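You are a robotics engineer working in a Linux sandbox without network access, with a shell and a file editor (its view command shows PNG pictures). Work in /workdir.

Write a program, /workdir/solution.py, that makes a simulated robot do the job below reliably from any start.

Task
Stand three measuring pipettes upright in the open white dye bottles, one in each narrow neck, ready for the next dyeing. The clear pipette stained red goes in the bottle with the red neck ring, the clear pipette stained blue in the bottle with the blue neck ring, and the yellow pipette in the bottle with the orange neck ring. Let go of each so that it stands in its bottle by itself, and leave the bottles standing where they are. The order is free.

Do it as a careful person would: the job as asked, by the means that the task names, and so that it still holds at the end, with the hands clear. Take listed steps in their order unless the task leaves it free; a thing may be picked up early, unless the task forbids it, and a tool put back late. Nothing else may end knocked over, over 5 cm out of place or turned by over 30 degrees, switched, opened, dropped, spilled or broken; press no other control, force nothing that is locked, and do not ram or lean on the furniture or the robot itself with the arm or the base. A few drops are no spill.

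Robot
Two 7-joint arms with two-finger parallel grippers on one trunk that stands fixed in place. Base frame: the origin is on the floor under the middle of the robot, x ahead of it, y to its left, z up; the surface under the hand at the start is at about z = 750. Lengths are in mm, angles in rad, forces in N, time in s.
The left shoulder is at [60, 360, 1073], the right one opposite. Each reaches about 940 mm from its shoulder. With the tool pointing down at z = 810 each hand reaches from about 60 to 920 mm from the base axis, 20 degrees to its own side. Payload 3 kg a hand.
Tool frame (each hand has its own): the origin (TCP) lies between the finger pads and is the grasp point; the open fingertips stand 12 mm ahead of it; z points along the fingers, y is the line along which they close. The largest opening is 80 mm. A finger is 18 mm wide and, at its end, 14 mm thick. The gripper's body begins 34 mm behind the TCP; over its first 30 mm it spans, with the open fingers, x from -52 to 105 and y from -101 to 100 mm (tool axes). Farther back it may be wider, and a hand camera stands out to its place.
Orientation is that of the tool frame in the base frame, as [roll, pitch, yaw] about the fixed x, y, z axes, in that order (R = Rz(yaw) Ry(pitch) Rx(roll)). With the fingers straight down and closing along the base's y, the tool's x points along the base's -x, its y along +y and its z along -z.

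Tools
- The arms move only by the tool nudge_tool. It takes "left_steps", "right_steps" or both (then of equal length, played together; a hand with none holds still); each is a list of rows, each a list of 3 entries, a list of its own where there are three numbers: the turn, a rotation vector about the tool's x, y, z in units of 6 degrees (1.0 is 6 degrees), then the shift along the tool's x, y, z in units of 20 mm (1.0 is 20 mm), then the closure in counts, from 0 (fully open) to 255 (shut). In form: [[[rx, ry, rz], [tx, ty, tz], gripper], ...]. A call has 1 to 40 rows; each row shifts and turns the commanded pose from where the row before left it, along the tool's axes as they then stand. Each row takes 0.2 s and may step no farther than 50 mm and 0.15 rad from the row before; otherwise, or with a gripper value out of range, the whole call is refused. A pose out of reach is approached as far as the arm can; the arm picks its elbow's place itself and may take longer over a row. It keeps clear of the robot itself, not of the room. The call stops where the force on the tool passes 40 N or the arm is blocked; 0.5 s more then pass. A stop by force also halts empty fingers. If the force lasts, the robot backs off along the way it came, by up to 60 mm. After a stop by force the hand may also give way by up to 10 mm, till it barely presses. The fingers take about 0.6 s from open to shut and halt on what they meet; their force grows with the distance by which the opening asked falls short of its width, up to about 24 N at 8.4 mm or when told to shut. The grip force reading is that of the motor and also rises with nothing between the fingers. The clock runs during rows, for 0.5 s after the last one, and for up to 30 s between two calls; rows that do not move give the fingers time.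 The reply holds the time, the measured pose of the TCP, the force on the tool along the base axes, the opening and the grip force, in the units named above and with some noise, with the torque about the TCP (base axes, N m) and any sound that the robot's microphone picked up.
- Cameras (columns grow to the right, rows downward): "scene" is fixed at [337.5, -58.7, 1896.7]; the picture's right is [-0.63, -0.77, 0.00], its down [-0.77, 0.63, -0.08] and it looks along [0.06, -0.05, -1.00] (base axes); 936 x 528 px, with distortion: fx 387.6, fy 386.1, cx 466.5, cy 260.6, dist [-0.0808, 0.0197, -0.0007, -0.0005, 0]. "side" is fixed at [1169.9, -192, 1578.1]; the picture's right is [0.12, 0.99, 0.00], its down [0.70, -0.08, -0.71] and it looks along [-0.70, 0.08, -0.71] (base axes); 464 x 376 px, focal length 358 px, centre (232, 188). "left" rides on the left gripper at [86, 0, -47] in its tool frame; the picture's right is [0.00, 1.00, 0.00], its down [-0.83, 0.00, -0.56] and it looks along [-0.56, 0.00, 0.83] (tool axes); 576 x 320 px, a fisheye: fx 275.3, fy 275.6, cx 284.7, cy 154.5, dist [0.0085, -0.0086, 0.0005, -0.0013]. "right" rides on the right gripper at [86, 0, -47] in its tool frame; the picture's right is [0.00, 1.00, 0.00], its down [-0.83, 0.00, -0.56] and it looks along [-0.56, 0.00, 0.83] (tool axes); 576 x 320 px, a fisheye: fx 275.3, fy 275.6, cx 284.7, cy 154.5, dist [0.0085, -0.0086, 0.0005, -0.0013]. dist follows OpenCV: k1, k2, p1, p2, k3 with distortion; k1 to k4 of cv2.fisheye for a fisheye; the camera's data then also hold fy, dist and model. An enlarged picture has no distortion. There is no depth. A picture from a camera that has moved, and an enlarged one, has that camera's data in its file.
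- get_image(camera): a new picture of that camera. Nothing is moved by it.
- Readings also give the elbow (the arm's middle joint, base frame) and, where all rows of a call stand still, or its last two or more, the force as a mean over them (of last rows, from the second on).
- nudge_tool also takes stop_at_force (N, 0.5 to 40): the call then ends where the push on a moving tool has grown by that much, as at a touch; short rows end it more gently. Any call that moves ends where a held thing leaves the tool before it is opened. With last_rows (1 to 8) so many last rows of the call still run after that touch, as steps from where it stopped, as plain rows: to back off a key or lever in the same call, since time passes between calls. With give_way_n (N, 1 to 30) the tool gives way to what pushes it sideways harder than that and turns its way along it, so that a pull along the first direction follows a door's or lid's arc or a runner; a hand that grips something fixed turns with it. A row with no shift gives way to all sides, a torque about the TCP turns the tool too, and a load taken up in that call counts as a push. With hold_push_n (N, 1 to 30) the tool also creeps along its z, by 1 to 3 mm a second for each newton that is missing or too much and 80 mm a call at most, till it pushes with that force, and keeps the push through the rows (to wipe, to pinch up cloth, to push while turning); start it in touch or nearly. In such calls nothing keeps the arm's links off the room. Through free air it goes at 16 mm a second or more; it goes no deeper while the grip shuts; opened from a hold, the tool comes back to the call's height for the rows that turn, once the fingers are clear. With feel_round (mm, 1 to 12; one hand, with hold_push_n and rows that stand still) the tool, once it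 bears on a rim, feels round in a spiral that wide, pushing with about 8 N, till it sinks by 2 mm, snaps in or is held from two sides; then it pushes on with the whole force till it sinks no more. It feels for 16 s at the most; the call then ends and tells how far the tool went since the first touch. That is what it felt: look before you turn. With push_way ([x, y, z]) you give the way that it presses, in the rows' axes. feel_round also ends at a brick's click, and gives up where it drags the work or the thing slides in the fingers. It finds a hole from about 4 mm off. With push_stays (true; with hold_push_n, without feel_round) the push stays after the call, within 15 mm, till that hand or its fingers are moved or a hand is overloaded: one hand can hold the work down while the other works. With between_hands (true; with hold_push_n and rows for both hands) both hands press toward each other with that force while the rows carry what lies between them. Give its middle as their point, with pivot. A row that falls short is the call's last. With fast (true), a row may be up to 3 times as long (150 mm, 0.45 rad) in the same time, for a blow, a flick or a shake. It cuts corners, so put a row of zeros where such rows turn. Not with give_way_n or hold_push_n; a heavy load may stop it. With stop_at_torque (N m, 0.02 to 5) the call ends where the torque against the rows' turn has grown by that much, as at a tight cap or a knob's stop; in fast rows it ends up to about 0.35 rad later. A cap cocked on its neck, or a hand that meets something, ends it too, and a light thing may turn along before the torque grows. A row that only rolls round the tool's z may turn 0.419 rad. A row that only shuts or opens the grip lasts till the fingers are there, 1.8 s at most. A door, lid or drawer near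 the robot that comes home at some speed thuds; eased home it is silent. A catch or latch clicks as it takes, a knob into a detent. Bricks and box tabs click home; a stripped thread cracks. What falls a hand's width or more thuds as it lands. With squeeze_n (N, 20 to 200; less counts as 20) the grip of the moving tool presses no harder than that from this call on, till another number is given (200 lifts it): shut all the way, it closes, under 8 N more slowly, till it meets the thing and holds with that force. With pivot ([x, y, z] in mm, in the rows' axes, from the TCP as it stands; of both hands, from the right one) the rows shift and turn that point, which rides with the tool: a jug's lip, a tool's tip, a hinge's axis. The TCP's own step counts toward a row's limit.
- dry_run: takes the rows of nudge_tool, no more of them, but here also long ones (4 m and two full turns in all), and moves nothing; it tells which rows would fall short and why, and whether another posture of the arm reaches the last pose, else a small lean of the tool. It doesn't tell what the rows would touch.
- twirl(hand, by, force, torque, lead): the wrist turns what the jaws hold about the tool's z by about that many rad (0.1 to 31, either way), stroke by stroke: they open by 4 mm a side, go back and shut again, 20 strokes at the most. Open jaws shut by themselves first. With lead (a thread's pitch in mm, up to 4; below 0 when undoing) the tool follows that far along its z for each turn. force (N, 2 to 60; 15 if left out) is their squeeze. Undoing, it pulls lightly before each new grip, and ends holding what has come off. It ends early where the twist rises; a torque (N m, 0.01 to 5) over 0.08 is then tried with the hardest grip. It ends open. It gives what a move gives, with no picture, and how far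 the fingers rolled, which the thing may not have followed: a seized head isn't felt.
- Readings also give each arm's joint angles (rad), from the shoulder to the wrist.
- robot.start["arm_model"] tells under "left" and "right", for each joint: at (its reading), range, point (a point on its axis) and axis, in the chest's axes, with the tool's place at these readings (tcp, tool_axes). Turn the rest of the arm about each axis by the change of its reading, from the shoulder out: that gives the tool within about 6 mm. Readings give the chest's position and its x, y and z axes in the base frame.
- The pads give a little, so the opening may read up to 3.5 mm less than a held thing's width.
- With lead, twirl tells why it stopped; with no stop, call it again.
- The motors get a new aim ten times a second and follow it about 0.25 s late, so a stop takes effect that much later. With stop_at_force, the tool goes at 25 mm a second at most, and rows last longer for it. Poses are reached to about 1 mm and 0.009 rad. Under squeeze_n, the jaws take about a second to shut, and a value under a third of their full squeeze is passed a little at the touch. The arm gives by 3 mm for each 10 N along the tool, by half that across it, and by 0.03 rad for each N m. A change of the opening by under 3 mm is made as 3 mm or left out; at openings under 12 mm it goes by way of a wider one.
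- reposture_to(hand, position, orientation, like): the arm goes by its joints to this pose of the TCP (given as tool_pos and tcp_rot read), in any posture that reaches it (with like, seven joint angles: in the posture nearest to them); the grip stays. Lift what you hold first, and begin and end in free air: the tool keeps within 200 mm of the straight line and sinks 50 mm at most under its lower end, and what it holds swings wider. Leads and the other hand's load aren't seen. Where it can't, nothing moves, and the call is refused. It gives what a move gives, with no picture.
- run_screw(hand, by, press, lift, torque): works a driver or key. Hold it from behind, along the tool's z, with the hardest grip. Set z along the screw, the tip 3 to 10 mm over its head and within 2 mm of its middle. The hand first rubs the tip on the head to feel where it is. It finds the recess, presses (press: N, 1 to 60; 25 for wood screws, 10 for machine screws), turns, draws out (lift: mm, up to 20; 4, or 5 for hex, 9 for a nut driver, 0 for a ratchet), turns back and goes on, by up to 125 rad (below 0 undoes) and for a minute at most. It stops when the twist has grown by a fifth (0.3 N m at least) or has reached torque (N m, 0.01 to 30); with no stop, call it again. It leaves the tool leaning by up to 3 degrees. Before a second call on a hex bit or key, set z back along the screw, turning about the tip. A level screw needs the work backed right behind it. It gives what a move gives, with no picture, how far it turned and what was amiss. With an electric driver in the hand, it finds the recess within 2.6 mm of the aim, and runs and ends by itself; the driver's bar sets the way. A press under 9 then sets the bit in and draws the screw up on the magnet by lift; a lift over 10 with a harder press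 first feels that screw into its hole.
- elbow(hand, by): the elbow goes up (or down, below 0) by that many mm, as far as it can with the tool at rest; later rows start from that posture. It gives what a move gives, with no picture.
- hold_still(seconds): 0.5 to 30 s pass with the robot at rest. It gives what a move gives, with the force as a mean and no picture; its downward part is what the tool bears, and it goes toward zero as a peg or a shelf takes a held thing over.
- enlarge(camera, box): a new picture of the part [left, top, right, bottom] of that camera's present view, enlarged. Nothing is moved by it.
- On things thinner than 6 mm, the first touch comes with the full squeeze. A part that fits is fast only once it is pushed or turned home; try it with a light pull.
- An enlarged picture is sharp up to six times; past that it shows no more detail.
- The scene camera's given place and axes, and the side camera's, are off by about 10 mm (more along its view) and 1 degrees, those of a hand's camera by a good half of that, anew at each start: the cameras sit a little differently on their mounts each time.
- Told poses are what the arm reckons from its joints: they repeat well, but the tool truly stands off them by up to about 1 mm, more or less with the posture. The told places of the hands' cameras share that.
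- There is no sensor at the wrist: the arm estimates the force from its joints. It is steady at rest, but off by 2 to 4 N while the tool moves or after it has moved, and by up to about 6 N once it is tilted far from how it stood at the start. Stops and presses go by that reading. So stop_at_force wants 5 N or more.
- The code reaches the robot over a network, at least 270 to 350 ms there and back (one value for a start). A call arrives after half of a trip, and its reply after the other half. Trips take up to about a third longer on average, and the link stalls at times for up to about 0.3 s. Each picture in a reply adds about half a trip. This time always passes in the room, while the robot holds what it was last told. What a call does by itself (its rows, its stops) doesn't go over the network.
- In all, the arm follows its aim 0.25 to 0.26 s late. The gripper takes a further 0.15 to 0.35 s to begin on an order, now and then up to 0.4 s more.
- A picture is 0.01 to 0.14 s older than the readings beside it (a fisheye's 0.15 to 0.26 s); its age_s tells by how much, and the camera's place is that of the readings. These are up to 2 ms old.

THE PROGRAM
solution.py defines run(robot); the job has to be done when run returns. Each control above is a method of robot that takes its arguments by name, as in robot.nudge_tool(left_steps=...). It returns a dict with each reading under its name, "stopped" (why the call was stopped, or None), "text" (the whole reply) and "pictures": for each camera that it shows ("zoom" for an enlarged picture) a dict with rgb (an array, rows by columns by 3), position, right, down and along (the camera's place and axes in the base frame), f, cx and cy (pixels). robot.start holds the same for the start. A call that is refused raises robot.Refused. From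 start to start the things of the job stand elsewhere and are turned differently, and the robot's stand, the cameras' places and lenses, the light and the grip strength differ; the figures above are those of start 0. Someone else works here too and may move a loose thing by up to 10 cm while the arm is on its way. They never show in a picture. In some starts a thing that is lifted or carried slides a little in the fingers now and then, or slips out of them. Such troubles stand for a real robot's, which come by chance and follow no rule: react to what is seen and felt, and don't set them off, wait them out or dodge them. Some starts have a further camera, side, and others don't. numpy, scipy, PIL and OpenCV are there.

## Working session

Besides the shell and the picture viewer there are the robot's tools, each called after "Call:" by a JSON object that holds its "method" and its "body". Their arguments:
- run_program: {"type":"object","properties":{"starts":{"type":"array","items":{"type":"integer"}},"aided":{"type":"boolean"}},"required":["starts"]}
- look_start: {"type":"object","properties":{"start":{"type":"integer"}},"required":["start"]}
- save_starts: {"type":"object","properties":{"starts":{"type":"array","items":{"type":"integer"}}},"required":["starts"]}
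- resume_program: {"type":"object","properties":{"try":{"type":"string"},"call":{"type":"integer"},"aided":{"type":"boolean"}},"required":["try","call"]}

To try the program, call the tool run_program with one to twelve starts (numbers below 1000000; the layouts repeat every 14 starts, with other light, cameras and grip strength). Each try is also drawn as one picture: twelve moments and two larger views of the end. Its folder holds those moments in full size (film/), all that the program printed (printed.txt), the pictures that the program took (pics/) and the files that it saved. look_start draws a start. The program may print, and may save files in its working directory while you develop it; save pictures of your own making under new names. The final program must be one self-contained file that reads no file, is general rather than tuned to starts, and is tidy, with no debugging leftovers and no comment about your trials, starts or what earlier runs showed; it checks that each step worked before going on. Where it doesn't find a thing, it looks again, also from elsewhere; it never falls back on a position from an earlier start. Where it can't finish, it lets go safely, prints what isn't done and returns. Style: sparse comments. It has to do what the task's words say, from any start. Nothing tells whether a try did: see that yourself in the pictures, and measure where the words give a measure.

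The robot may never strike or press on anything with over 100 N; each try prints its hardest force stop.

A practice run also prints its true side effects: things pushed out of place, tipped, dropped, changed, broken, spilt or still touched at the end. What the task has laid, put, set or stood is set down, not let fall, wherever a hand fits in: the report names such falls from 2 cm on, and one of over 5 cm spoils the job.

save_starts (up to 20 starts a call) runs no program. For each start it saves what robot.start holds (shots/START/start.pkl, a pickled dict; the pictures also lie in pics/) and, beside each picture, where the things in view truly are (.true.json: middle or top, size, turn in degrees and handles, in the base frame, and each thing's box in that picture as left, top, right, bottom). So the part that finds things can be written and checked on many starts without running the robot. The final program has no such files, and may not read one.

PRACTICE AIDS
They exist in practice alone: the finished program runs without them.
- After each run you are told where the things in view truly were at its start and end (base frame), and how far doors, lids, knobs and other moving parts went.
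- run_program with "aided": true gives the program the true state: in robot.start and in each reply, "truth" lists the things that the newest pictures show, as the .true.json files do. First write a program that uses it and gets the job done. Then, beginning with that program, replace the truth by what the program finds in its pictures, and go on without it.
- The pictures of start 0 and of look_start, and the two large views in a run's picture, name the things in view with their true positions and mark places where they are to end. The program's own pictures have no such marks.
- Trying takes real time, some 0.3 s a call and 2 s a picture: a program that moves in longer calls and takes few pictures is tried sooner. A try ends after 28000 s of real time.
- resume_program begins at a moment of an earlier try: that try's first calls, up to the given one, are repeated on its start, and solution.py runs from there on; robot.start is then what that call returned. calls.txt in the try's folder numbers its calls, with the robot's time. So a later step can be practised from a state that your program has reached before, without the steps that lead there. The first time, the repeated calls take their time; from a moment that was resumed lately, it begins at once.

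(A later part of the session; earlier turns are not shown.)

```bash
cd /workdir && cat src/75_look.py src/80_job.py
```

```text
# ---------------------------------------------------------------- looking for things

# For the left hand, mirrored for the right: x and y of the spot looked at, azimuth, tilt and spin of the camera.
SURVEY = ((420, 230, 0, 5, 0), (430, 20, 90, 15, 60), (780, 30, 0, 25, 20), (790, 290, 30, 12, -30),
          (600, 170, 180, 25, 120))


def sight_blocked(arm, eyes, points):
    """For each eye and each point, whether this arm hides it."""
    lines = points[:, None] + np.linspace(0.03, 1, 30)[:, None] * (eyes[:, None, None] - points[:, None])
    centres, radii = arm.balls(arm.q[None])
    links = np.linalg.norm(lines[..., None, :] - centres[0, :HAND], axis=-1) - radii[:HAND]
    gaps = np.minimum(box_distance((lines - arm.p) @ arm.R, hand_boxes(arm.width)), links.min(-1))
    return gaps.min(2) < 4


class Observer(Planner):
    """Keeps what the hands' cameras have shown: the bottles, the terrain and the likely places of the pipettes."""

    def __init__(self, robot):
        super().__init__(robot)
        self.calibration = Calibration(list(self.cameras.values()))
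        self.sightings = {colour: [] for colour in COLOURS}
        self.surveys = 0

    def free_arms(self, point):
        """The empty hands, the one nearer to the point first."""
        arms = [arm for arm in self.arms.values() if not arm.load]
        return sorted(arms, key=lambda arm: np.linalg.norm(arm.shoulder - point))

    def survey(self):
        """Look over the whole table, each time from somewhat different places."""
        views, spread = [], min(self.surveys, 1)
        self.surveys += 1
        for arm in self.free_arms(-UP):
            self.park(self.other(arm))
            mirror, own = np.sign(arm.shoulder[1]), []
            for row in SURVEY:
                x, y, azimuth, tilt, spin = row + spread * self.random.normal(0, (50, 50, 40, 5, 10))
                target = np.array([x, mirror * y, TABLE + 20])
                eyes = target - np.outer((440, 490), heading(rad(-mirror * azimuth), rad(tilt - 90)))
                spins = rad(-mirror * (spin + np.array([0, -15, 15, -40, 40])))
                if self.look_from(arm, target, eyes, np.array([0.0, 2.0]), spins):
                    own.append(self.snap(arm, target, 230))
            if own:
                balance_colours(self.cameras[arm.side], own)
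            views += own
        if len(views) < 3:
            raise Setback("the cameras cannot get over the table")
        self.calibration.add(views)
        self.terrain.bottles.update(find_bottles(views))
        rods = find_rods(views)
        self.sightings = {colour: stained(views, rods, colour)[:2] for colour in COLOURS}
        self.terrain.work = [rods[0].middle for rods in self.sightings.values() if rods]
        self.terrain.measure(views, np.array([640.0, 0.0]), 600)

    def note_bottles(self, views):
        """Take over the bottles' places from these views; gives the colours of those seen."""
        known = self.terrain.bottles
        found = {colour: rim for colour, rim in find_bottles(views).items()
                 if np.linalg.norm(rim - known.get(colour, rim)) < 140}
        known.update(found)
        self.terrain.changed()
        return set(found)

    def views_round(self, target):
        """Pictures of a spot on the table from round about it."""
        views = []
        azimuth, tilt, distance = grid(rad(np.arange(0, 360, 30)), rad([8, 20, 30]), (320, 390)).T
        sights = heading(azimuth, np.pi / 2 - tilt)
        for arm in self.free_arms(target):
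            self.park(self.other(arm))
            while len(views) < 6:
                cost = self.shaken((distance - 320) / 100 + 2 * np.abs(tilt - rad(22)))
                for view in views:
                    apart = np.linalg.norm(sights - unit(view.position - target), axis=1)
                    cost = cost + np.interp(apart, (0.15, 0.25, 0.55), (50, 4, 0))
                few = np.argsort(cost)[:min((cost < 20).sum(), 36)]
                if not self.look_from(arm, target, target + (distance[:, None] * sights)[few], cost[few]):
                    break
                views.append(self.snap(arm, target, 170))
            if len(views) >= 3:
                return views
        raise Setback("the cameras cannot get round the place")

    def seek_bottle(self, colour):
        """Look for a bottle round its last place and, failing that, over the whole table."""
        rim = self.terrain.bottles[colour]
        views = self.views_round(rim - 50 * UP)
        if colour in self.note_bottles(views):
            self.terrain.measure(views, rim, 190)
        else:
            self.survey()

    def locate(self, colour):
        """The pipette's pose from close by, with the terrain round it."""
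        if not self.sightings[colour] or colour not in self.terrain.bottles:
            self.survey()
        if colour not in self.terrain.bottles:
            raise Setback("its bottle is not in sight")
        sightings = self.sightings[colour]
        while sightings:
            guess = sightings.pop(0)
            target = guess.at(CAP) - 50 * unit(guess.axis * [1, 1, 0])
            views = self.views_round(target)
            self.calibration.add(views)
            self.note_bottles(views)
            rods = [rod for rod in stained(views, find_rods(views, target), colour) if rod.score > 0.42]
            sightings[:0] = rods[:1]
            if rods and rods[0].score > 0.62 and np.linalg.norm(rods[0].at(CAP - 50) - target) < 45:
                self.terrain.work.append(rods[0].middle)
                self.terrain.mark(colour, filled=False)
                self.terrain.measure(views, target, 190, rods[:1])
                self.terrain.leave_out(rods[0])
                return rods[0]
            if rods and rods[0].distance(guess) < 10:
                sightings.pop(0)
        raise Setback("the pipette is not in sight")

    def still_there(self, arm, rod):
        """Whether the hand's own camera sees the pipette where it lay."""
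        view = self.snap(arm, rod.at(np.array([-HALF, HALF])), 40)
        shown = OUTLINE[view.shows(rod.at(OUTLINE[:, 0]))]
        return len(shown) > 30 and stray(view, rod, shown) < 5

    def watch(self, arm, points, sideways, reserved=(), earlier=()):
        """Two more pictures from round a line of points, best along sideways, keeping the other arm's postures free."""
        target, line = points.mean(0), points[-1] - points[0]
        azimuth, elevation, distance = grid(rad(np.arange(0, 360, 15)), rad([25, 38, 52]), (270, 340)).T
        sights = heading(azimuth, elevation)
        eyes = target + distance[:, None] * sights
        stretch = np.maximum(np.linalg.norm(eyes - arm.shoulder, axis=1) - 650, 0)
        own = self.shaken(6 * sight_blocked(self.other(arm), eyes, points).mean(1) + elevation
                          + (distance - 270) / 200 + stretch / 100)
        views = list(earlier)
        for weight in (2, 1):
            cost = own + weight * (1 - np.abs(sights @ sideways))
            for view in views:
                planes = unit(np.cross(line, sights)), unit(np.cross(line, view.position - target))
                cost += np.interp(np.linalg.norm(np.cross(*planes), axis=1), (0.3, 0.5, 0.8), (20, 3, 0))
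            order = np.argsort(cost)
            if not any(self.look_from(arm, target, eyes[few], cost[few], reserved=reserved)
                       for few in (order[:36], order[36:100])):
                raise NoWay(f"the {arm.side} camera finds no place to watch from")
            views.append(self.snap(arm, points, 60))
        return views

    def measure_load(self, arm, views):
        """Find how the pipette sits in the fingers."""
        self.check_hold(arm)
        load = fit_load(views, arm)
        if load.score < 0.2:
            raise Setback("the pipette does not show clearly in the fingers")
        arm.load = load

    def check_entry(self, arm, rim):
        """See from the other hand that the bottle and the pipette over it are still in line."""
        self.check_hold(arm)
        view = self.snap(self.other(arm), np.array([rim - 10 * UP, arm.held().at(BULB_FROM)]), 60)
        seen, support = fit_bottle([view], rim, 1.0)
        moved = support < 0.2 or np.linalg.norm(np.cross(seen - rim, unit(rim - view.position))) > 3
        if moved and not sight_blocked(arm, view.position[None], rim[None]).any():
            raise Setback("the bottle has moved")
        outline = free_part(OUTLINE, arm.load)
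        points = arm.held().at(outline[:, 0])
        outline = outline[(points[:, 2] > rim[2] + 3) & ~sight_blocked(arm, view.position[None], points)[0]]
        if len(outline) > 20 and stray(view, arm.held(), outline) > 4:
            raise Setback("the pipette has shifted in the fingers")

    def check_hold(self, arm):
        if not arm.holds():
            raise Setback("the pipette is not in the fingers")

    def stands(self, colour):
        """Whether the pictures show a bulb rising from this pipette's bottle; a faint one is looked at again."""
        rims = self.terrain.bottles
        if colour not in rims:
            return False
        arm, views = self.free_arms(rims[colour])[0], []
        self.park(self.other(arm))
        for enough in (0.4, 0.28):
            views = self.watch(arm, rims[colour] + np.outer((-20, 0, 20, 40), UP), np.zeros(3), earlier=views)
            if colour in self.note_bottles(views) and fit_standing(views, rims[colour]).score > enough:
                self.terrain.mark(colour, filled=True)
                return True
        return False


# ---------------------------------------------------------------- the job

class Job(Observer):
    def pick(self, colour):
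        """Take the pipette from where it lies; gives the hand that holds it."""
        rod = self.locate(colour)
        for arm in self.arms.values():
            self.park(arm)
        arm, grip, posture = self.plan_grip(rod, colour)
        before = grip.p - APPROACH * grip.inward
        self.grip(arm, grip.opening)
        self.swing(arm, posture)
        self.approach(arm, before + 50 * UP, grip.R)
        if not self.still_there(arm, rod):
            raise Setback("the pipette is not where it lay")
        self.approach(arm, before, grip.R)
        self.reach_in(arm, grip, feel=rod.at(BULB)[2] < TABLE + 13)
        self.grip(arm, 0)
        self.check_hold(arm)
        arm.load, self.sightings[colour] = grip.load, []
        self.withdraw(arm)
        self.check_hold(arm)
        return arm

    def approach(self, arm, p, R):
        if not self.slide(arm, p, R, touch=BUMP):
            raise Setback(f"the {arm.side} hand met something on its way")

    def reach_in(self, arm, grip, feel):
        """Bring the open fingers round the pipette; with feel they find the table by touch and stop just over it."""
        for _ in range(2):
            if self.slide(arm, grip.p + 6 * feel * grip.inward, grip.R, step=2.0, touch=TOUCH) and not feel:
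                return
            if (grip.p - arm.p) @ grip.inward < 3.5:
                self.slide(arm, arm.p - 1.2 * grip.inward, grip.R)
                return
        raise Setback("the fingers met something beside the pipette")

    def come_in(self, arm, p, R, q, way=UP):
        """Go through free air to a place that way off this pose, and from there straight to it."""
        posture = self.standoff(arm, p, R, q, way)
        if posture is None:
            raise NoWay(f"the {arm.side} hand has no room to come in")
        self.swing(arm, posture)
        self.approach(arm, p, R)

    def hover(self, arm, colour):
        """Hold the pipette upright with its tip over the rim; gives the pose that it is to be lowered to."""
        plan = self.plan_standing(arm, arm.load, colour)
        if not plan:
            raise Setback("the hands have no room at the bottle")
        above = plan.p + (plan.depth + HOVER) * UP
        if np.linalg.norm(above - arm.p) < 40 and np.trace(arm.R.T @ plan.R) > 2.85:
            self.approach(arm, above, plan.R)
        else:
            self.park(self.other(arm))
            self.withdraw(arm)
            self.come_in(arm, above, plan.R, plan.q)
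        return plan

    def aim(self, arm, colour):
        """Hover and correct till the other hand sees the pipette in line with the neck; gives the way down."""
        for _ in range(5):
            plan = self.hover(arm, colour)
            self.check_hold(arm)
            points = self.terrain.bottles[colour] + np.outer((-10, 0, 20, 45, 70, 95), UP)
            if by_stem(arm.load):
                points = np.vstack([points[:3], arm.held().at(np.array([-50, 35, 55, HALF]))])
            views = self.watch(self.other(arm), points, arm.R[:, 1], [plan.q, (plan.q + arm.q) / 2])
            self.measure_load(arm, views)
            if colour not in self.note_bottles(views):
                self.park(self.other(arm))
                self.withdraw(arm)
                self.seek_bottle(colour)
                continue
            misses = arm.held().at(np.array([-HALF, HALF])) - self.terrain.bottles[colour]
            descent, room = misses[0, 2] + plan.depth, arm.p[2] - plan.p[2]
            if np.linalg.norm(misses[:, :2], axis=1).max() < 4 and misses[0, 2] > 8 and descent < room + 6:
                return -np.append(misses[:, :2].mean(0), min(descent, room))
        raise Setback("the pipette does not come to rest over the neck")

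    def offer(self, arm, colour):
        """Hold the pipette out in free air, and measure how it sits in the fingers."""
        self.park(self.other(arm))
        plan = self.plan_offer(arm, arm.load, colour)
        if not plan:
            raise Setback("the hands find no way to pass the pipette")
        self.swing(arm, plan.q)
        self.check_hold(arm)
        self.measure_load(arm, self.watch(self.other(arm), arm.held().at(np.arange(-50, 71, 20)), arm.R[:, 1]))

    def hand_over(self, giver, colour, depth=None):
        """In free air, or with the tip that deep in the bottle, the other hand takes the bulb; gives that hand."""
        taker, load = self.other(giver), giver.load
        plan = self.plan_taking(giver, load, Hold(0.0, giver.p, giver.R, giver.q, depth),
                                self.taking_grips(giver, load, colour, depth))
        if not plan:
            raise Setback("the other hand does not reach the bulb")
        axis, path = giver.held().axis, giver.p + way_out(load) @ giver.R.T
        self.grip(taker, TAKING_OPENING)
        try:
            self.come_in(taker, plan.p, plan.R, plan.q, axis)
            self.check_hold(giver)
            self.grip(taker, 0)
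            self.check_hold(taker)
        except Setback:
            self.grip(taker, TAKING_OPENING)
            self.withdraw(taker, axis)
            self.park(taker)
            raise
        taker.load = giver.held().to_tool(taker.p, taker.R)
        self.let_go(giver, TAKING_OPENING)
        self.slide(giver, path[2], touch=BUMP)
        self.slide(giver, path[-1], step=15.0)
        self.withdraw(giver)
        self.park(giver)
        return taker

    def stand(self, arm, colour):
        """Lower the held pipette onto its bottle's floor and let go."""
        way = self.aim(arm, colour)
        rim, bottom, R = self.terrain.bottles[colour], arm.p + way, arm.R

        def depth():
            return rim[2] - arm.held().at(-HALF)[2]

        for stop in (-6, ENTRY):
            self.approach(arm, np.append(bottom[:2], max(bottom[2], arm.p[2] + depth() - stop)), R)
            self.check_entry(arm, rim)
        if by_stem(arm.load):
            arm = self.hand_over(arm, colour, depth())
            bottom, R = arm.p - (SEATED - depth()) * UP, arm.R
        self.check_hold(arm)
        if not self.slide(arm, bottom, R, touch=BUMP) and arm.p[2] - bottom[2] > 15:
            raise Setback("the pipette met something in the bottle")
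        self.let_go(arm, RELEASE_OPENING)
        self.slide(arm, arm.p + 70 * UP, R, step=15.0)
        self.terrain.mark(colour, filled=True)
        self.withdraw(arm)

    def let_go(self, arm, opening):
        self.grip(arm, opening)
        arm.load = None

    def put_down(self, arm, colour):
        """Lay the held pipette on a free part of the table."""
        self.park(self.other(arm))
        p, R, posture = self.plan_laying(arm, colour)
        self.swing(arm, posture)
        self.slide(arm, p, R, touch=TOUCH)
        self.sightings[colour] = [arm.held()]
        self.let_go(arm, 30.0)
        self.withdraw(arm)

    def recover(self, setback):
        """Open the hands that have lost their hold and bring both into free air; where a way was barred, park them."""
        for arm in self.arms.values():
            if arm.opening == 0 and not (arm.load and arm.holds()):
                self.let_go(arm, 30.0)
            self.withdraw(arm)
        if isinstance(setback, NoWay):
            for arm in self.arms.values():
                self.park(arm)

    def holder(self):
        return next((arm for arm in self.arms.values() if arm.load), None)

    def place(self, colour):
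        """One attempt at a pipette, from wherever the last one ended."""
        arm = self.holder() or self.pick(colour)
        if self.standing_cost(arm, arm.load, colour) == np.inf:
            self.put_down(arm, colour)
            arm = self.pick(colour)
        if by_stem(arm.load) and colour not in WET:
            self.offer(arm, colour)
            arm = self.hand_over(arm, colour)
        self.stand(arm, colour)

    def attempt(self, colour, step, *arguments):
        """Run a step and give its answer; after a setback, clear the hands and give False."""
        try:
            return step(*arguments) is not False
        except Setback as setback:
            print(f"{colour} pipette: {setback}")
            with contextlib.suppress(Setback):
                self.recover(setback)
            return False

    def deliver(self, colour, boldness):
        """Try a few times to stand one pipette, and end with empty hands."""
        for tries in range(3):
            self.jitter = 0.5 * (tries + boldness)
            if self.attempt(colour, self.place, colour):
                break
            if not self.holder() and not self.sightings[colour] and self.attempt(colour, self.stands, colour):
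                break
        for _ in range(4):
            if self.holder():
                self.attempt(colour, self.put_down, self.holder(), colour)

    def work(self):
        missing = COLOURS
        for boldness in range(4):
            for colour in missing:
                if not self.holder():
                    self.deliver(colour, boldness)
            self.jitter = 0.0
            missing = [colour for colour in COLOURS if not self.attempt(colour, self.stands, colour)]
            if not missing:
                break
        for arm in self.arms.values():
            with contextlib.suppress(Setback):
                self.park(arm)
        for colour in missing:
            print(f"Not done: the {colour} pipette is not seen standing in its bottle.")


def run(robot):
    Job(robot).work()
```

Call:
{"method": "run_program", "body": {"starts": [322,323,324,325,326,327,328,329,330,331], "aided": false}}

```text
start 322: the program ran to its end; ended at 506 s after 184 calls; force stops 0; side effects: none; picture: runs/027_start322/film.png
truly, at the start (base frame, mm): red-stained pipette middle [707.0, -149.0, 801.0], turned 154.0 degrees; dye bottle middle [390.0, -50.0, 808.0], turned 90.0 degrees; blue-stained pipette middle [822.0, -336.0, 800.0], turned 93.0 degrees; dye bottle middle [340.0, -200.0, 808.0], turned 90.0 degrees; yellow pipette middle [316.0, 148.0, 755.0], turned 173.0 degrees; dye bottle middle [370.0, 70.0, 808.0], turned 90.0 degrees; plastic bowl middle [485.0, 150.0, 777.0], turned 90.0 degrees; green pipette middle [587.0, 168.0, 755.0], turned 101.0 degrees; orange-dotted dough ball middle [555.0, -330.0, 774.0], turned 90.0 degrees; orange-flecked dough ball middle [575.0, -418.0, 774.0], turned 90.0 degrees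; blue-patched dough ball middle [622.0, -401.0, 775.0], turned 90.0 degrees; plastic bowl middle [510.0, -460.0, 780.0], turned 90.0 degrees; plastic bowl middle [475.0, 305.0, 777.0], turned 90.0 degrees; lid middle [320.0, 350.0, 861.0], turned 84.0 degrees; split dough ball middle [621.0, -269.0, 774.0], turned 90.0 degrees; dented dough ball middle [580.0, -529.0, 776.0], turned 90.0 degrees
truly, at the end (base frame, mm): red-stained pipette middle [390.0, -50.0, 828.0], turned -121.0 degrees; dye bottle middle [390.0, -50.0, 808.0], turned 90.0 degrees; blue-stained pipette middle [339.0, -197.0, 831.0], turned -53.0 degrees; dye bottle middle [340.0, -200.0, 808.0], turned 90.0 degrees; yellow pipette middle [368.0, 75.0, 827.0], turned -78.0 degrees; dye bottle middle [370.0, 70.0, 808.0], turned 90.0 degrees; spray bottle trigger middle [372.0, 482.0, 975.0], turned to -0.0 degrees (shut 0.0, open 20.0); spray bottle middle [340.0, 500.0, 885.0], turned 150.0 degrees; lid middle [320.0, 350.0, 861.0], turned 84.0 degrees
truly, parts that move: spray bottle trigger turns from 0 (shut) to 20 (open) degrees: -0 at the start, -0 to -0 on the way, -0 at the end; red-stained pipette bulb slides from 0 (shut) to 6 (open) mm: -0 at the start, -0 to 6 on the way, -0 at the end; blue-stained pipette bulb slides from 0 (shut) to 6 (open) mm: -0 at the start, -0 to 4.4 on the way, -0 at the end; yellow pipette bulb slides from 0 (shut) to 6 (open) mm: -0 at the start, -0 to 6.1 on the way, -0 at the end; green pipette bulb slides from 0 (shut) to 6 (open) mm: -0 at the start, -0 to -0 on the way, -0 at the end

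start 323: the program ran to its end; ended at 511 s after 193 calls; force stops 0; side effects: none; picture: runs/027_start323/film.png
truly, at the start (base frame, mm): red-stained pipette middle [807.0, 2.0, 801.0], turned 154.0 degrees; dye bottle middle [490.0, 100.0, 808.0], turned 90.0 degrees; blue-stained pipette middle [922.0, -185.0, 800.0], turned 93.0 degrees; dye bottle middle [440.0, -50.0, 808.0], turned 90.0 degrees; yellow pipette middle [649.0, 183.0, 755.0], turned 4.0 degrees; dye bottle middle [470.0, 220.0, 808.0], turned 90.0 degrees; lid middle [420.0, 500.0, 861.0], turned 84.0 degrees; spray bottle trigger middle [471.0, 632.0, 975.0], turned to -0.0 degrees (shut 0.0, open 20.0); plastic bowl middle [585.0, 300.0, 777.0], turned 90.0 degrees; scrap of dried leaf middle [458.0, -218.0, 752.0], turned 90.0 degrees; orange-dotted dough ball middle [655.0, -180.0, 774.0], turned 90.0 degrees; plastic bowl middle [610.0, -310.0, 780.0], turned 90.0 degrees; lid middle [460.0, 390.0, 758.0], turned 90.0 degrees; lid middle [400.0, 360.0, 758.0], turned 90.0 degrees; dye bottle middle [420.0, 500.0, 808.0], turned 84.0 degrees; orange-flecked dough ball middle [675.0, -268.0, 774.0], turned 90.0 degrees
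truly, at the end (base frame, mm): red-stained pipette middle [492.0, 103.0, 828.0], turned 19.0 degrees; dye bottle middle [490.0, 100.0, 808.0], turned 90.0 degrees; blue-stained pipette middle [439.0, -51.0, 831.0], turned 84.0 degrees; dye bottle middle [440.0, -50.0, 808.0], turned 90.0 degrees; yellow pipette middle [467.0, 225.0, 827.0], turned -67.0 degrees; dye bottle middle [470.0, 220.0, 808.0], turned 90.0 degrees; spray bottle trigger middle [471.0, 632.0, 975.0], turned to -0.0 degrees (shut 0.0, open 20.0); lid middle [420.0, 500.0, 861.0], turned 84.0 degrees; spray bottle middle [440.0, 650.0, 885.0], turned 150.0 degrees; unopened bag of flour middle [415.0, -690.0, 834.0], turned 82.0 degrees; dye bottle middle [420.0, 500.0, 808.0], turned 84.0 degrees
truly, parts that move: spray bottle trigger turns from 0 (shut) to 20 (open) degrees: -0 at the start, -0 to -0 on the way, -0 at the end; red-stained pipette bulb slides from 0 (shut) to 6 (open) mm: -0 at the start, -0 to 6 on the way, -0 at the end; blue-stained pipette bulb slides from 0 (shut) to 6 (open) mm: -0 at the start, -0 to 2.4 on the way, -0 at the end; yellow pipette bulb slides from 0 (shut) to 6 (open) mm: -0 at the start, -0 to 6 on the way, -0 at the end; green pipette bulb slides from 0 (shut) to 6 (open) mm: -0 at the start, -0 to -0 on the way, -0 at the end; kitchen scale tare button slides from 0 (shut) to 2 (open) mm: -0 at the start, -0 to -0 on the way, -0 at the end

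start 324: the program ran to its end; ended at 539 s after 190 calls; force stops 0; side effects: none; picture: runs/027_start324/film.png
truly, at the start (base frame, mm): red-stained pipette middle [757.0, 2.0, 801.0], turned 154.0 degrees; dye bottle middle [440.0, 100.0, 808.0], turned 90.0 degrees; blue-stained pipette middle [872.0, -185.0, 800.0], turned 93.0 degrees; dye bottle middle [390.0, -50.0, 808.0], turned 90.0 degrees; yellow pipette middle [579.0, 213.0, 755.0], turned -177.0 degrees; dye bottle middle [420.0, 220.0, 808.0], turned 90.0 degrees; plastic bowl middle [535.0, 300.0, 777.0], turned 90.0 degrees; plastic bowl middle [560.0, -310.0, 780.0], turned 90.0 degrees; orange-dotted dough ball middle [605.0, -180.0, 774.0], turned 90.0 degrees; lid middle [370.0, 500.0, 861.0], turned 84.0 degrees; scrap of dried leaf middle [408.0, -218.0, 752.0], turned 90.0 degrees; orange-flecked dough ball middle [625.0, -268.0, 774.0], turned 90.0 degrees; dark dried chickpea middle [413.0, -302.0, 753.0], turned 90.0 degrees; green pipette middle [637.0, 318.0, 755.0], turned 101.0 degrees; dark dried chickpea middle [401.0, -320.0, 754.0], turned 90.0 degrees; blue-patched dough ball middle [672.0, -251.0, 775.0], turned 90.0 degrees
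truly, at the end (base frame, mm): red-stained pipette middle [442.0, 101.0, 828.0], turned -77.0 degrees; dye bottle middle [440.0, 100.0, 808.0], turned 90.0 degrees; blue-stained pipette middle [389.0, -49.0, 832.0], turned 2.0 degrees; dye bottle middle [390.0, -50.0, 808.0], turned 90.0 degrees; yellow pipette middle [422.0, 218.0, 828.0], turned -41.0 degrees; dye bottle middle [420.0, 220.0, 808.0], turned 90.0 degrees; spray bottle trigger middle [421.0, 632.0, 975.0], turned to -0.0 degrees (shut 0.0, open 20.0); lid middle [370.0, 500.0, 861.0], turned 84.0 degrees; spray bottle middle [390.0, 650.0, 885.0], turned 150.0 degrees; dye bottle middle [370.0, 500.0, 808.0], turned 84.0 degrees; unopened bag of flour middle [365.0, -690.0, 834.0], turned 82.0 degrees
truly, parts that move: spray bottle trigger turns from 0 (shut) to 20 (open) degrees: -0 at the start, -0 to -0 on the way, -0 at the end; yellow pipette bulb slides from 0 (shut) to 6 (open) mm: -0 at the start, -0 to -0 on the way, -0 at the end; red-stained pipette bulb slides from 0 (shut) to 6 (open) mm: -0 at the start, -0 to 6 on the way, -0 at the end; blue-stained pipette bulb slides from 0 (shut) to 6 (open) mm: -0 at the start, -0 to 2.6 on the way, -0 at the end; green pipette bulb slides from 0 (shut) to 6 (open) mm: -0 at the start, -0 to -0 on the way, -0 at the end

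start 325: the program ran to its end; ended at 563 s after 196 calls; force stops 0; side effects: none; picture: runs/027_start325/film.png
truly, at the start (base frame, mm): red-stained pipette middle [757.0, 2.0, 801.0], turned 154.0 degrees; dye bottle middle [440.0, 100.0, 808.0], turned 90.0 degrees; blue-stained pipette middle [872.0, -185.0, 800.0], turned 93.0 degrees; dye bottle middle [390.0, -50.0, 808.0], turned 90.0 degrees; yellow pipette middle [343.0, 158.0, 755.0], turned -62.0 degrees; dye bottle middle [420.0, 220.0, 808.0], turned 90.0 degrees; plastic bowl middle [560.0, -310.0, 780.0], turned 90.0 degrees; orange-flecked dough ball middle [625.0, -268.0, 774.0], turned 90.0 degrees; orange-dotted dough ball middle [605.0, -180.0, 774.0], turned 90.0 degrees; blue-patched dough ball middle [672.0, -251.0, 775.0], turned 90.0 degrees; plastic bowl middle [535.0, 300.0, 777.0], turned 90.0 degrees; dented dough ball middle [630.0, -379.0, 776.0], turned 90.0 degrees; split dough ball middle [671.0, -119.0, 774.0], turned 90.0 degrees; green pipette middle [637.0, 318.0, 755.0], turned 101.0 degrees; flat-sided dough ball middle [647.0, -435.0, 773.0], turned 90.0 degrees; blue-striped dough ball middle [776.0, -290.0, 775.0], turned 90.0 degrees
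truly, at the end (base frame, mm): red-stained pipette middle [440.0, 100.0, 828.0], turned -117.0 degrees; dye bottle middle [440.0, 100.0, 808.0], turned 90.0 degrees; blue-stained pipette middle [393.0, -47.0, 831.0], turned -117.0 degrees; dye bottle middle [390.0, -50.0, 808.0], turned 90.0 degrees; yellow pipette middle [424.0, 219.0, 828.0], turned -3.0 degrees; dye bottle middle [420.0, 220.0, 808.0], turned 90.0 degrees; spray bottle trigger middle [421.0, 632.0, 975.0], turned to -0.0 degrees (shut 0.0, open 20.0); lid middle [370.0, 500.0, 861.0], turned 84.0 degrees; spray bottle middle [390.0, 650.0, 885.0], turned 150.0 degrees; unopened bag of flour middle [365.0, -690.0, 834.0], turned 82.0 degrees; dye bottle middle [370.0, 500.0, 808.0], turned 84.0 degrees
truly, parts that move: spray bottle trigger turns from 0 (shut) to 20 (open) degrees: -0 at the start, -0 to -0 on the way, -0 at the end; yellow pipette bulb slides from 0 (shut) to 6 (open) mm: -0 at the start, -0 to -0 on the way, -0 at the end; red-stained pipette bulb slides from 0 (shut) to 6 (open) mm: -0 at the start, -0 to 6 on the way, -0 at the end; blue-stained pipette bulb slides from 0 (shut) to 6 (open) mm: -0 at the start, -0 to 6 on the way, -0 at the end; green pipette bulb slides from 0 (shut) to 6 (open) mm: -0 at the start, -0 to -0 on the way, -0 at the end

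start 326: the program ran to its end; ended at 517 s after 188 calls; force stops 0; side effects: none; picture: runs/027_start326/film.png
truly, at the start (base frame, mm): red-stained pipette middle [757.0, 2.0, 801.0], turned 154.0 degrees; dye bottle middle [440.0, 100.0, 808.0], turned 90.0 degrees; blue-stained pipette middle [872.0, -185.0, 800.0], turned 93.0 degrees; dye bottle middle [390.0, -50.0, 808.0], turned 90.0 degrees; yellow pipette middle [581.0, 192.0, 755.0], turned -169.0 degrees; dye bottle middle [420.0, 220.0, 808.0], turned 90.0 degrees; plastic bowl middle [535.0, 300.0, 777.0], turned 90.0 degrees; lid middle [370.0, 500.0, 861.0], turned 84.0 degrees; orange-dotted dough ball middle [605.0, -180.0, 774.0], turned 90.0 degrees; spray bottle trigger middle [421.0, 632.0, 975.0], turned to -0.0 degrees (shut 0.0, open 20.0); split dough ball middle [671.0, -119.0, 774.0], turned 90.0 degrees; plastic bowl middle [525.0, 455.0, 777.0], turned 90.0 degrees; green pipette middle [637.0, 318.0, 755.0], turned 101.0 degrees; lid middle [410.0, 390.0, 758.0], turned 90.0 degrees; orange-flecked dough ball middle [625.0, -268.0, 774.0], turned 90.0 degrees; blue-patched dough ball middle [672.0, -251.0, 775.0], turned 90.0 degrees
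truly, at the end (base frame, mm): red-stained pipette middle [441.0, 104.0, 828.0], turned 30.0 degrees; dye bottle middle [440.0, 100.0, 808.0], turned 90.0 degrees; blue-stained pipette middle [389.0, -46.0, 830.0], turned -51.0 degrees; dye bottle middle [390.0, -50.0, 808.0], turned 90.0 degrees; yellow pipette middle [422.0, 225.0, 827.0], turned -110.0 degrees; dye bottle middle [420.0, 220.0, 808.0], turned 90.0 degrees; spray bottle trigger middle [421.0, 632.0, 975.0], turned to -0.0 degrees (shut 0.0, open 20.0); lid middle [370.0, 500.0, 861.0], turned 84.0 degrees; spray bottle middle [390.0, 650.0, 885.0], turned 150.0 degrees; unopened bag of flour middle [365.0, -690.0, 834.0], turned 82.0 degrees; dye bottle middle [370.0, 500.0, 808.0], turned 84.0 degrees
truly, parts that move: spray bottle trigger turns from 0 (shut) to 20 (open) degrees: -0 at the start, -0 to -0 on the way, -0 at the end; red-stained pipette bulb slides from 0 (shut) to 6 (open) mm: -0 at the start, -0 to 4.6 on the way, -0 at the end; blue-stained pipette bulb slides from 0 (shut) to 6 (open) mm: -0 at the start, -0 to 6 on the way, -0 at the end; yellow pipette bulb slides from 0 (shut) to 6 (open) mm: -0 at the start, -0 to 6.1 on the way, -0 at the end; green pipette bulb slides from 0 (shut) to 6 (open) mm: -0 at the start, -0 to -0 on the way, -0 at the end

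start 327: the program ran to its end; ended at 531 s after 193 calls; force stops 0; side effects: none; picture: runs/027_start327/film.png
truly, at the start (base frame, mm): red-stained pipette middle [707.0, -48.0, 801.0], turned 154.0 degrees; dye bottle middle [390.0, 50.0, 808.0], turned 90.0 degrees; blue-stained pipette middle [822.0, -235.0, 800.0], turned 93.0 degrees; dye bottle middle [340.0, -100.0, 808.0], turned 90.0 degrees; yellow pipette middle [315.0, 48.0, 755.0], turned -92.0 degrees; dye bottle middle [370.0, 170.0, 808.0], turned 90.0 degrees; orange-dotted dough ball middle [555.0, -230.0, 774.0], turned 90.0 degrees; plastic bowl middle [510.0, -360.0, 780.0], turned 90.0 degrees; orange-flecked dough ball middle [575.0, -318.0, 774.0], turned 90.0 degrees; blue-patched dough ball middle [622.0, -301.0, 775.0], turned 90.0 degrees; split dough ball middle [621.0, -169.0, 774.0], turned 90.0 degrees; dented dough ball middle [580.0, -429.0, 776.0], turned 90.0 degrees; scrap of dried leaf middle [358.0, -268.0, 752.0], turned 90.0 degrees; plastic bowl middle [485.0, 250.0, 777.0], turned 90.0 degrees; dark dried chickpea middle [363.0, -352.0, 753.0], turned 90.0 degrees; dark dried chickpea middle [351.0, -371.0, 754.0], turned 90.0 degrees
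truly, at the end (base frame, mm): red-stained pipette middle [390.0, 51.0, 828.0], turned -120.0 degrees; dye bottle middle [390.0, 50.0, 808.0], turned 90.0 degrees; blue-stained pipette middle [339.0, -101.0, 831.0], turned 51.0 degrees; dye bottle middle [340.0, -100.0, 808.0], turned 90.0 degrees; yellow pipette middle [370.0, 176.0, 827.0], turned -97.0 degrees; dye bottle middle [370.0, 170.0, 808.0], turned 90.0 degrees; spray bottle trigger middle [372.0, 582.0, 975.0], turned to -0.0 degrees (shut 0.0, open 20.0); lid middle [320.0, 450.0, 861.0], turned 84.0 degrees; spray bottle middle [340.0, 600.0, 885.0], turned 150.0 degrees
truly, parts that move: green pipette bulb slides from 0 (shut) to 6 (open) mm: -0 at the start, -0 to -0 on the way, -0 at the end; yellow pipette bulb slides from 0 (shut) to 6 (open) mm: -0 at the start, -0 to 6 on the way, -0 at the end; red-stained pipette bulb slides from 0 (shut) to 6 (open) mm: -0 at the start, -0 to 6 on the way, -0 at the end; blue-stained pipette bulb slides from 0 (shut) to 6 (open) mm: -0 at the start, -0 to 6 on the way, -0 at the end; spray bottle trigger turns from 0 (shut) to 20 (open) degrees: -0 at the start, -0 to -0 on the way, -0 at the end

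start 328: the program ran to its end; ended at 519 s after 181 calls; force stops 0; side effects: none; picture: runs/027_start328/film.png
truly, at the start (base frame, mm): red-stained pipette middle [757.0, 52.0, 801.0], turned 154.0 degrees; dye bottle middle [440.0, 150.0, 808.0], turned 90.0 degrees; blue-stained pipette middle [872.0, -135.0, 800.0], turned 93.0 degrees; dye bottle middle [390.0, 0.0, 808.0], turned 90.0 degrees; yellow pipette middle [365.0, 161.0, 755.0], turned 111.0 degrees; dye bottle middle [420.0, 270.0, 808.0], turned 90.0 degrees; orange-dotted dough ball middle [605.0, -130.0, 774.0], turned 90.0 degrees; orange-flecked dough ball middle [625.0, -218.0, 774.0], turned 90.0 degrees; blue-patched dough ball middle [672.0, -201.0, 775.0], turned 90.0 degrees; plastic bowl middle [560.0, -260.0, 780.0], turned 90.0 degrees; plastic bowl middle [535.0, 350.0, 777.0], turned 90.0 degrees; split dough ball middle [671.0, -69.0, 774.0], turned 90.0 degrees; green pipette middle [637.0, 368.0, 755.0], turned 101.0 degrees; dented dough ball middle [630.0, -329.0, 776.0], turned 90.0 degrees; blue-striped dough ball middle [776.0, -240.0, 775.0], turned 90.0 degrees; plastic bowl middle [525.0, 505.0, 777.0], turned 90.0 degrees
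truly, at the end (base frame, mm): red-stained pipette middle [441.0, 152.0, 828.0], turned 147.0 degrees; dye bottle middle [440.0, 150.0, 808.0], turned 90.0 degrees; blue-stained pipette middle [389.0, 1.0, 831.0], turned 2.0 degrees; dye bottle middle [390.0, 0.0, 808.0], turned 90.0 degrees; yellow pipette middle [419.0, 271.0, 828.0], turned -153.0 degrees; dye bottle middle [420.0, 270.0, 808.0], turned 90.0 degrees; spray bottle trigger middle [421.0, 682.0, 975.0], turned to -0.0 degrees (shut 0.0, open 20.0); lid middle [370.0, 550.0, 861.0], turned 84.0 degrees; spray bottle middle [390.0, 700.0, 885.0], turned 150.0 degrees; unopened bag of flour middle [365.0, -640.0, 834.0], turned 82.0 degrees; dye bottle middle [370.0, 550.0, 808.0], turned 84.0 degrees
truly, parts that move: spray bottle trigger turns from 0 (shut) to 20 (open) degrees: -0 at the start, -0 to -0 on the way, -0 at the end; yellow pipette bulb slides from 0 (shut) to 6 (open) mm: -0 at the start, -0 to 6 on the way, -0 at the end; red-stained pipette bulb slides from 0 (shut) to 6 (open) mm: -0 at the start, -0 to 6 on the way, -0 at the end; blue-stained pipette bulb slides from 0 (shut) to 6 (open) mm: -0 at the start, -0 to 2.7 on the way, -0 at the end; green pipette bulb slides from 0 (shut) to 6 (open) mm: -0 at the start, -0 to -0 on the way, -0 at the end; kitchen scale tare button slides from 0 (shut) to 2 (open) mm: -0 at the start, -0 to -0 on the way, -0 at the end

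start 329: the program ran to its end; ended at 544 s after 192 calls; force stops 0; side effects: none; picture: runs/027_start329/film.png
truly, at the start (base frame, mm): red-stained pipette middle [757.0, 2.0, 801.0], turned 154.0 degrees; dye bottle middle [440.0, 100.0, 808.0], turned 90.0 degrees; blue-stained pipette middle [872.0, -185.0, 800.0], turned 93.0 degrees; dye bottle middle [390.0, -50.0, 808.0], turned 90.0 degrees; yellow pipette middle [711.0, 247.0, 755.0], turned 95.0 degrees; dye bottle middle [420.0, 220.0, 808.0], turned 90.0 degrees; lid middle [370.0, 500.0, 861.0], turned 84.0 degrees; orange-dotted dough ball middle [605.0, -180.0, 774.0], turned 90.0 degrees; orange-flecked dough ball middle [625.0, -268.0, 774.0], turned 90.0 degrees; spray bottle trigger middle [421.0, 632.0, 975.0], turned to -0.0 degrees (shut 0.0, open 20.0); blue-patched dough ball middle [672.0, -251.0, 775.0], turned 90.0 degrees; plastic bowl middle [560.0, -310.0, 780.0], turned 90.0 degrees; plastic bowl middle [535.0, 300.0, 777.0], turned 90.0 degrees; split dough ball middle [671.0, -119.0, 774.0], turned 90.0 degrees; dented dough ball middle [630.0, -379.0, 776.0], turned 90.0 degrees; lid middle [410.0, 390.0, 758.0], turned 90.0 degrees
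truly, at the end (base frame, mm): red-stained pipette middle [442.0, 100.0, 828.0], turned -53.0 degrees; dye bottle middle [440.0, 100.0, 808.0], turned 90.0 degrees; blue-stained pipette middle [390.0, -46.0, 831.0], turned -58.0 degrees; dye bottle middle [390.0, -50.0, 808.0], turned 90.0 degrees; yellow pipette middle [419.0, 222.0, 828.0], turned -88.0 degrees; dye bottle middle [420.0, 220.0, 808.0], turned 90.0 degrees; spray bottle trigger middle [421.0, 632.0, 975.0], turned to -0.0 degrees (shut 0.0, open 20.0); lid middle [370.0, 500.0, 861.0], turned 84.0 degrees; spray bottle middle [390.0, 650.0, 885.0], turned 150.0 degrees; dye bottle middle [370.0, 500.0, 808.0], turned 84.0 degrees; unopened bag of flour middle [365.0, -690.0, 834.0], turned 82.0 degrees
truly, parts that move: spray bottle trigger turns from 0 (shut) to 20 (open) degrees: -0 at the start, -0 to -0 on the way, -0 at the end; green pipette bulb slides from 0 (shut) to 6 (open) mm: -0 at the start, -0 to -0 on the way, -0 at the end; red-stained pipette bulb slides from 0 (shut) to 6 (open) mm: -0 at the start, -0 to 6 on the way, -0 at the end; blue-stained pipette bulb slides from 0 (shut) to 6 (open) mm: -0 at the start, -0 to 4 on the way, -0 at the end; yellow pipette bulb slides from 0 (shut) to 6 (open) mm: -0 at the start, -0 to 6.1 on the way, -0 at the end

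start 330: the program ran to its end; ended at 584 s after 200 calls; force stops 0; side effects: none; picture: runs/027_start330/film.png
truly, at the start (base frame, mm): red-stained pipette middle [707.0, 1.0, 801.0], turned 154.0 degrees; dye bottle middle [390.0, 100.0, 808.0], turned 90.0 degrees; blue-stained pipette middle [822.0, -186.0, 800.0], turned 93.0 degrees; dye bottle middle [340.0, -50.0, 808.0], turned 90.0 degrees; yellow pipette middle [562.0, 186.0, 755.0], turned 173.0 degrees; dye bottle middle [370.0, 220.0, 808.0], turned 90.0 degrees; plastic bowl middle [485.0, 300.0, 777.0], turned 90.0 degrees; green pipette middle [587.0, 318.0, 755.0], turned 101.0 degrees; wet dough lump middle [696.0, 81.0, 763.0]; dye brush middle [732.0, 345.0, 756.0], turned -95.0 degrees; orange-dotted dough ball middle [555.0, -180.0, 774.0], turned 90.0 degrees; plastic bowl middle [475.0, 455.0, 777.0], turned 90.0 degrees; orange-flecked dough ball middle [575.0, -268.0, 774.0], turned 90.0 degrees; blue-patched dough ball middle [622.0, -251.0, 775.0], turned 90.0 degrees; plastic bowl middle [510.0, -310.0, 780.0], turned 90.0 degrees; split dough ball middle [621.0, -119.0, 774.0], turned 90.0 degrees
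truly, at the end (base frame, mm): red-stained pipette middle [391.0, 100.0, 828.0], turned -80.0 degrees; dye bottle middle [390.0, 100.0, 808.0], turned 90.0 degrees; blue-stained pipette middle [339.0, -46.0, 830.0], turned -52.0 degrees; dye bottle middle [340.0, -50.0, 808.0], turned 90.0 degrees; yellow pipette middle [374.0, 219.0, 828.0], turned -30.0 degrees; dye bottle middle [370.0, 220.0, 808.0], turned 90.0 degrees; spray bottle trigger middle [372.0, 632.0, 975.0], turned to -0.0 degrees (shut 0.0, open 20.0); lid middle [320.0, 500.0, 861.0], turned 84.0 degrees; spray bottle middle [340.0, 650.0, 885.0], turned 150.0 degrees
truly, parts that move: spray bottle trigger turns from 0 (shut) to 20 (open) degrees: -0 at the start, -0 to -0 on the way, -0 at the end; yellow pipette bulb slides from 0 (shut) to 6 (open) mm: -0 at the start, -0 to -0 on the way, -0 at the end; green pipette bulb slides from 0 (shut) to 6 (open) mm: -0 at the start, -0 to -0 on the way, -0 at the end; red-stained pipette bulb slides from 0 (shut) to 6 (open) mm: -0 at the start, -0 to 6 on the way, -0 at the end; blue-stained pipette bulb slides from 0 (shut) to 6 (open) mm: -0 at the start, -0 to 6 on the way, -0 at the end

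start 331: the program ran to its end; ended at 537 s after 196 calls; force stops 0; side effects: none; picture: runs/027_start331/film.png
truly, at the start (base frame, mm): red-stained pipette middle [707.0, 1.0, 801.0], turned 154.0 degrees; dye bottle middle [390.0, 100.0, 808.0], turned 90.0 degrees; blue-stained pipette middle [822.0, -186.0, 800.0], turned 93.0 degrees; dye bottle middle [340.0, -50.0, 808.0], turned 90.0 degrees; yellow pipette middle [313.0, 117.0, 755.0], turned -79.0 degrees; dye bottle middle [370.0, 220.0, 808.0], turned 90.0 degrees; plastic bowl middle [485.0, 300.0, 777.0], turned 90.0 degrees; orange-dotted dough ball middle [555.0, -180.0, 774.0], turned 90.0 degrees; green pipette middle [587.0, 318.0, 755.0], turned 101.0 degrees; orange-flecked dough ball middle [575.0, -268.0, 774.0], turned 90.0 degrees; blue-patched dough ball middle [622.0, -251.0, 775.0], turned 90.0 degrees; split dough ball middle [621.0, -119.0, 774.0], turned 90.0 degrees; plastic bowl middle [510.0, -310.0, 780.0], turned 90.0 degrees; wet dough lump middle [696.0, 81.0, 763.0]; dented dough ball middle [580.0, -379.0, 776.0], turned 90.0 degrees; dye brush middle [732.0, 345.0, 756.0], turned -95.0 degrees
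truly, at the end (base frame, mm): red-stained pipette middle [390.0, 104.0, 828.0], turned 147.0 degrees; dye bottle middle [390.0, 100.0, 808.0], turned 90.0 degrees; blue-stained pipette middle [344.0, -49.0, 830.0], turned 156.0 degrees; dye bottle middle [340.0, -50.0, 808.0], turned 90.0 degrees; yellow pipette middle [370.0, 222.0, 828.0], turned -140.0 degrees; dye bottle middle [370.0, 220.0, 808.0], turned 90.0 degrees; spray bottle trigger middle [372.0, 632.0, 975.0], turned to -0.0 degrees (shut 0.0, open 20.0); lid middle [320.0, 500.0, 861.0], turned 84.0 degrees; spray bottle middle [340.0, 650.0, 885.0], turned 150.0 degrees
truly, parts that move: yellow pipette bulb slides from 0 (shut) to 6 (open) mm: -0 at the start, -0 to 6 on the way, -0 at the end; spray bottle trigger turns from 0 (shut) to 20 (open) degrees: -0 at the start, -0 to -0 on the way, -0 at the end; green pipette bulb slides from 0 (shut) to 6 (open) mm: -0 at the start, -0 to -0 on the way, -0 at the end; red-stained pipette bulb slides from 0 (shut) to 6 (open) mm: -0 at the start, -0 to 6 on the way, -0 at the end; blue-stained pipette bulb slides from 0 (shut) to 6 (open) mm: -0 at the start, -0 to 6 on the way, -0 at the end
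```

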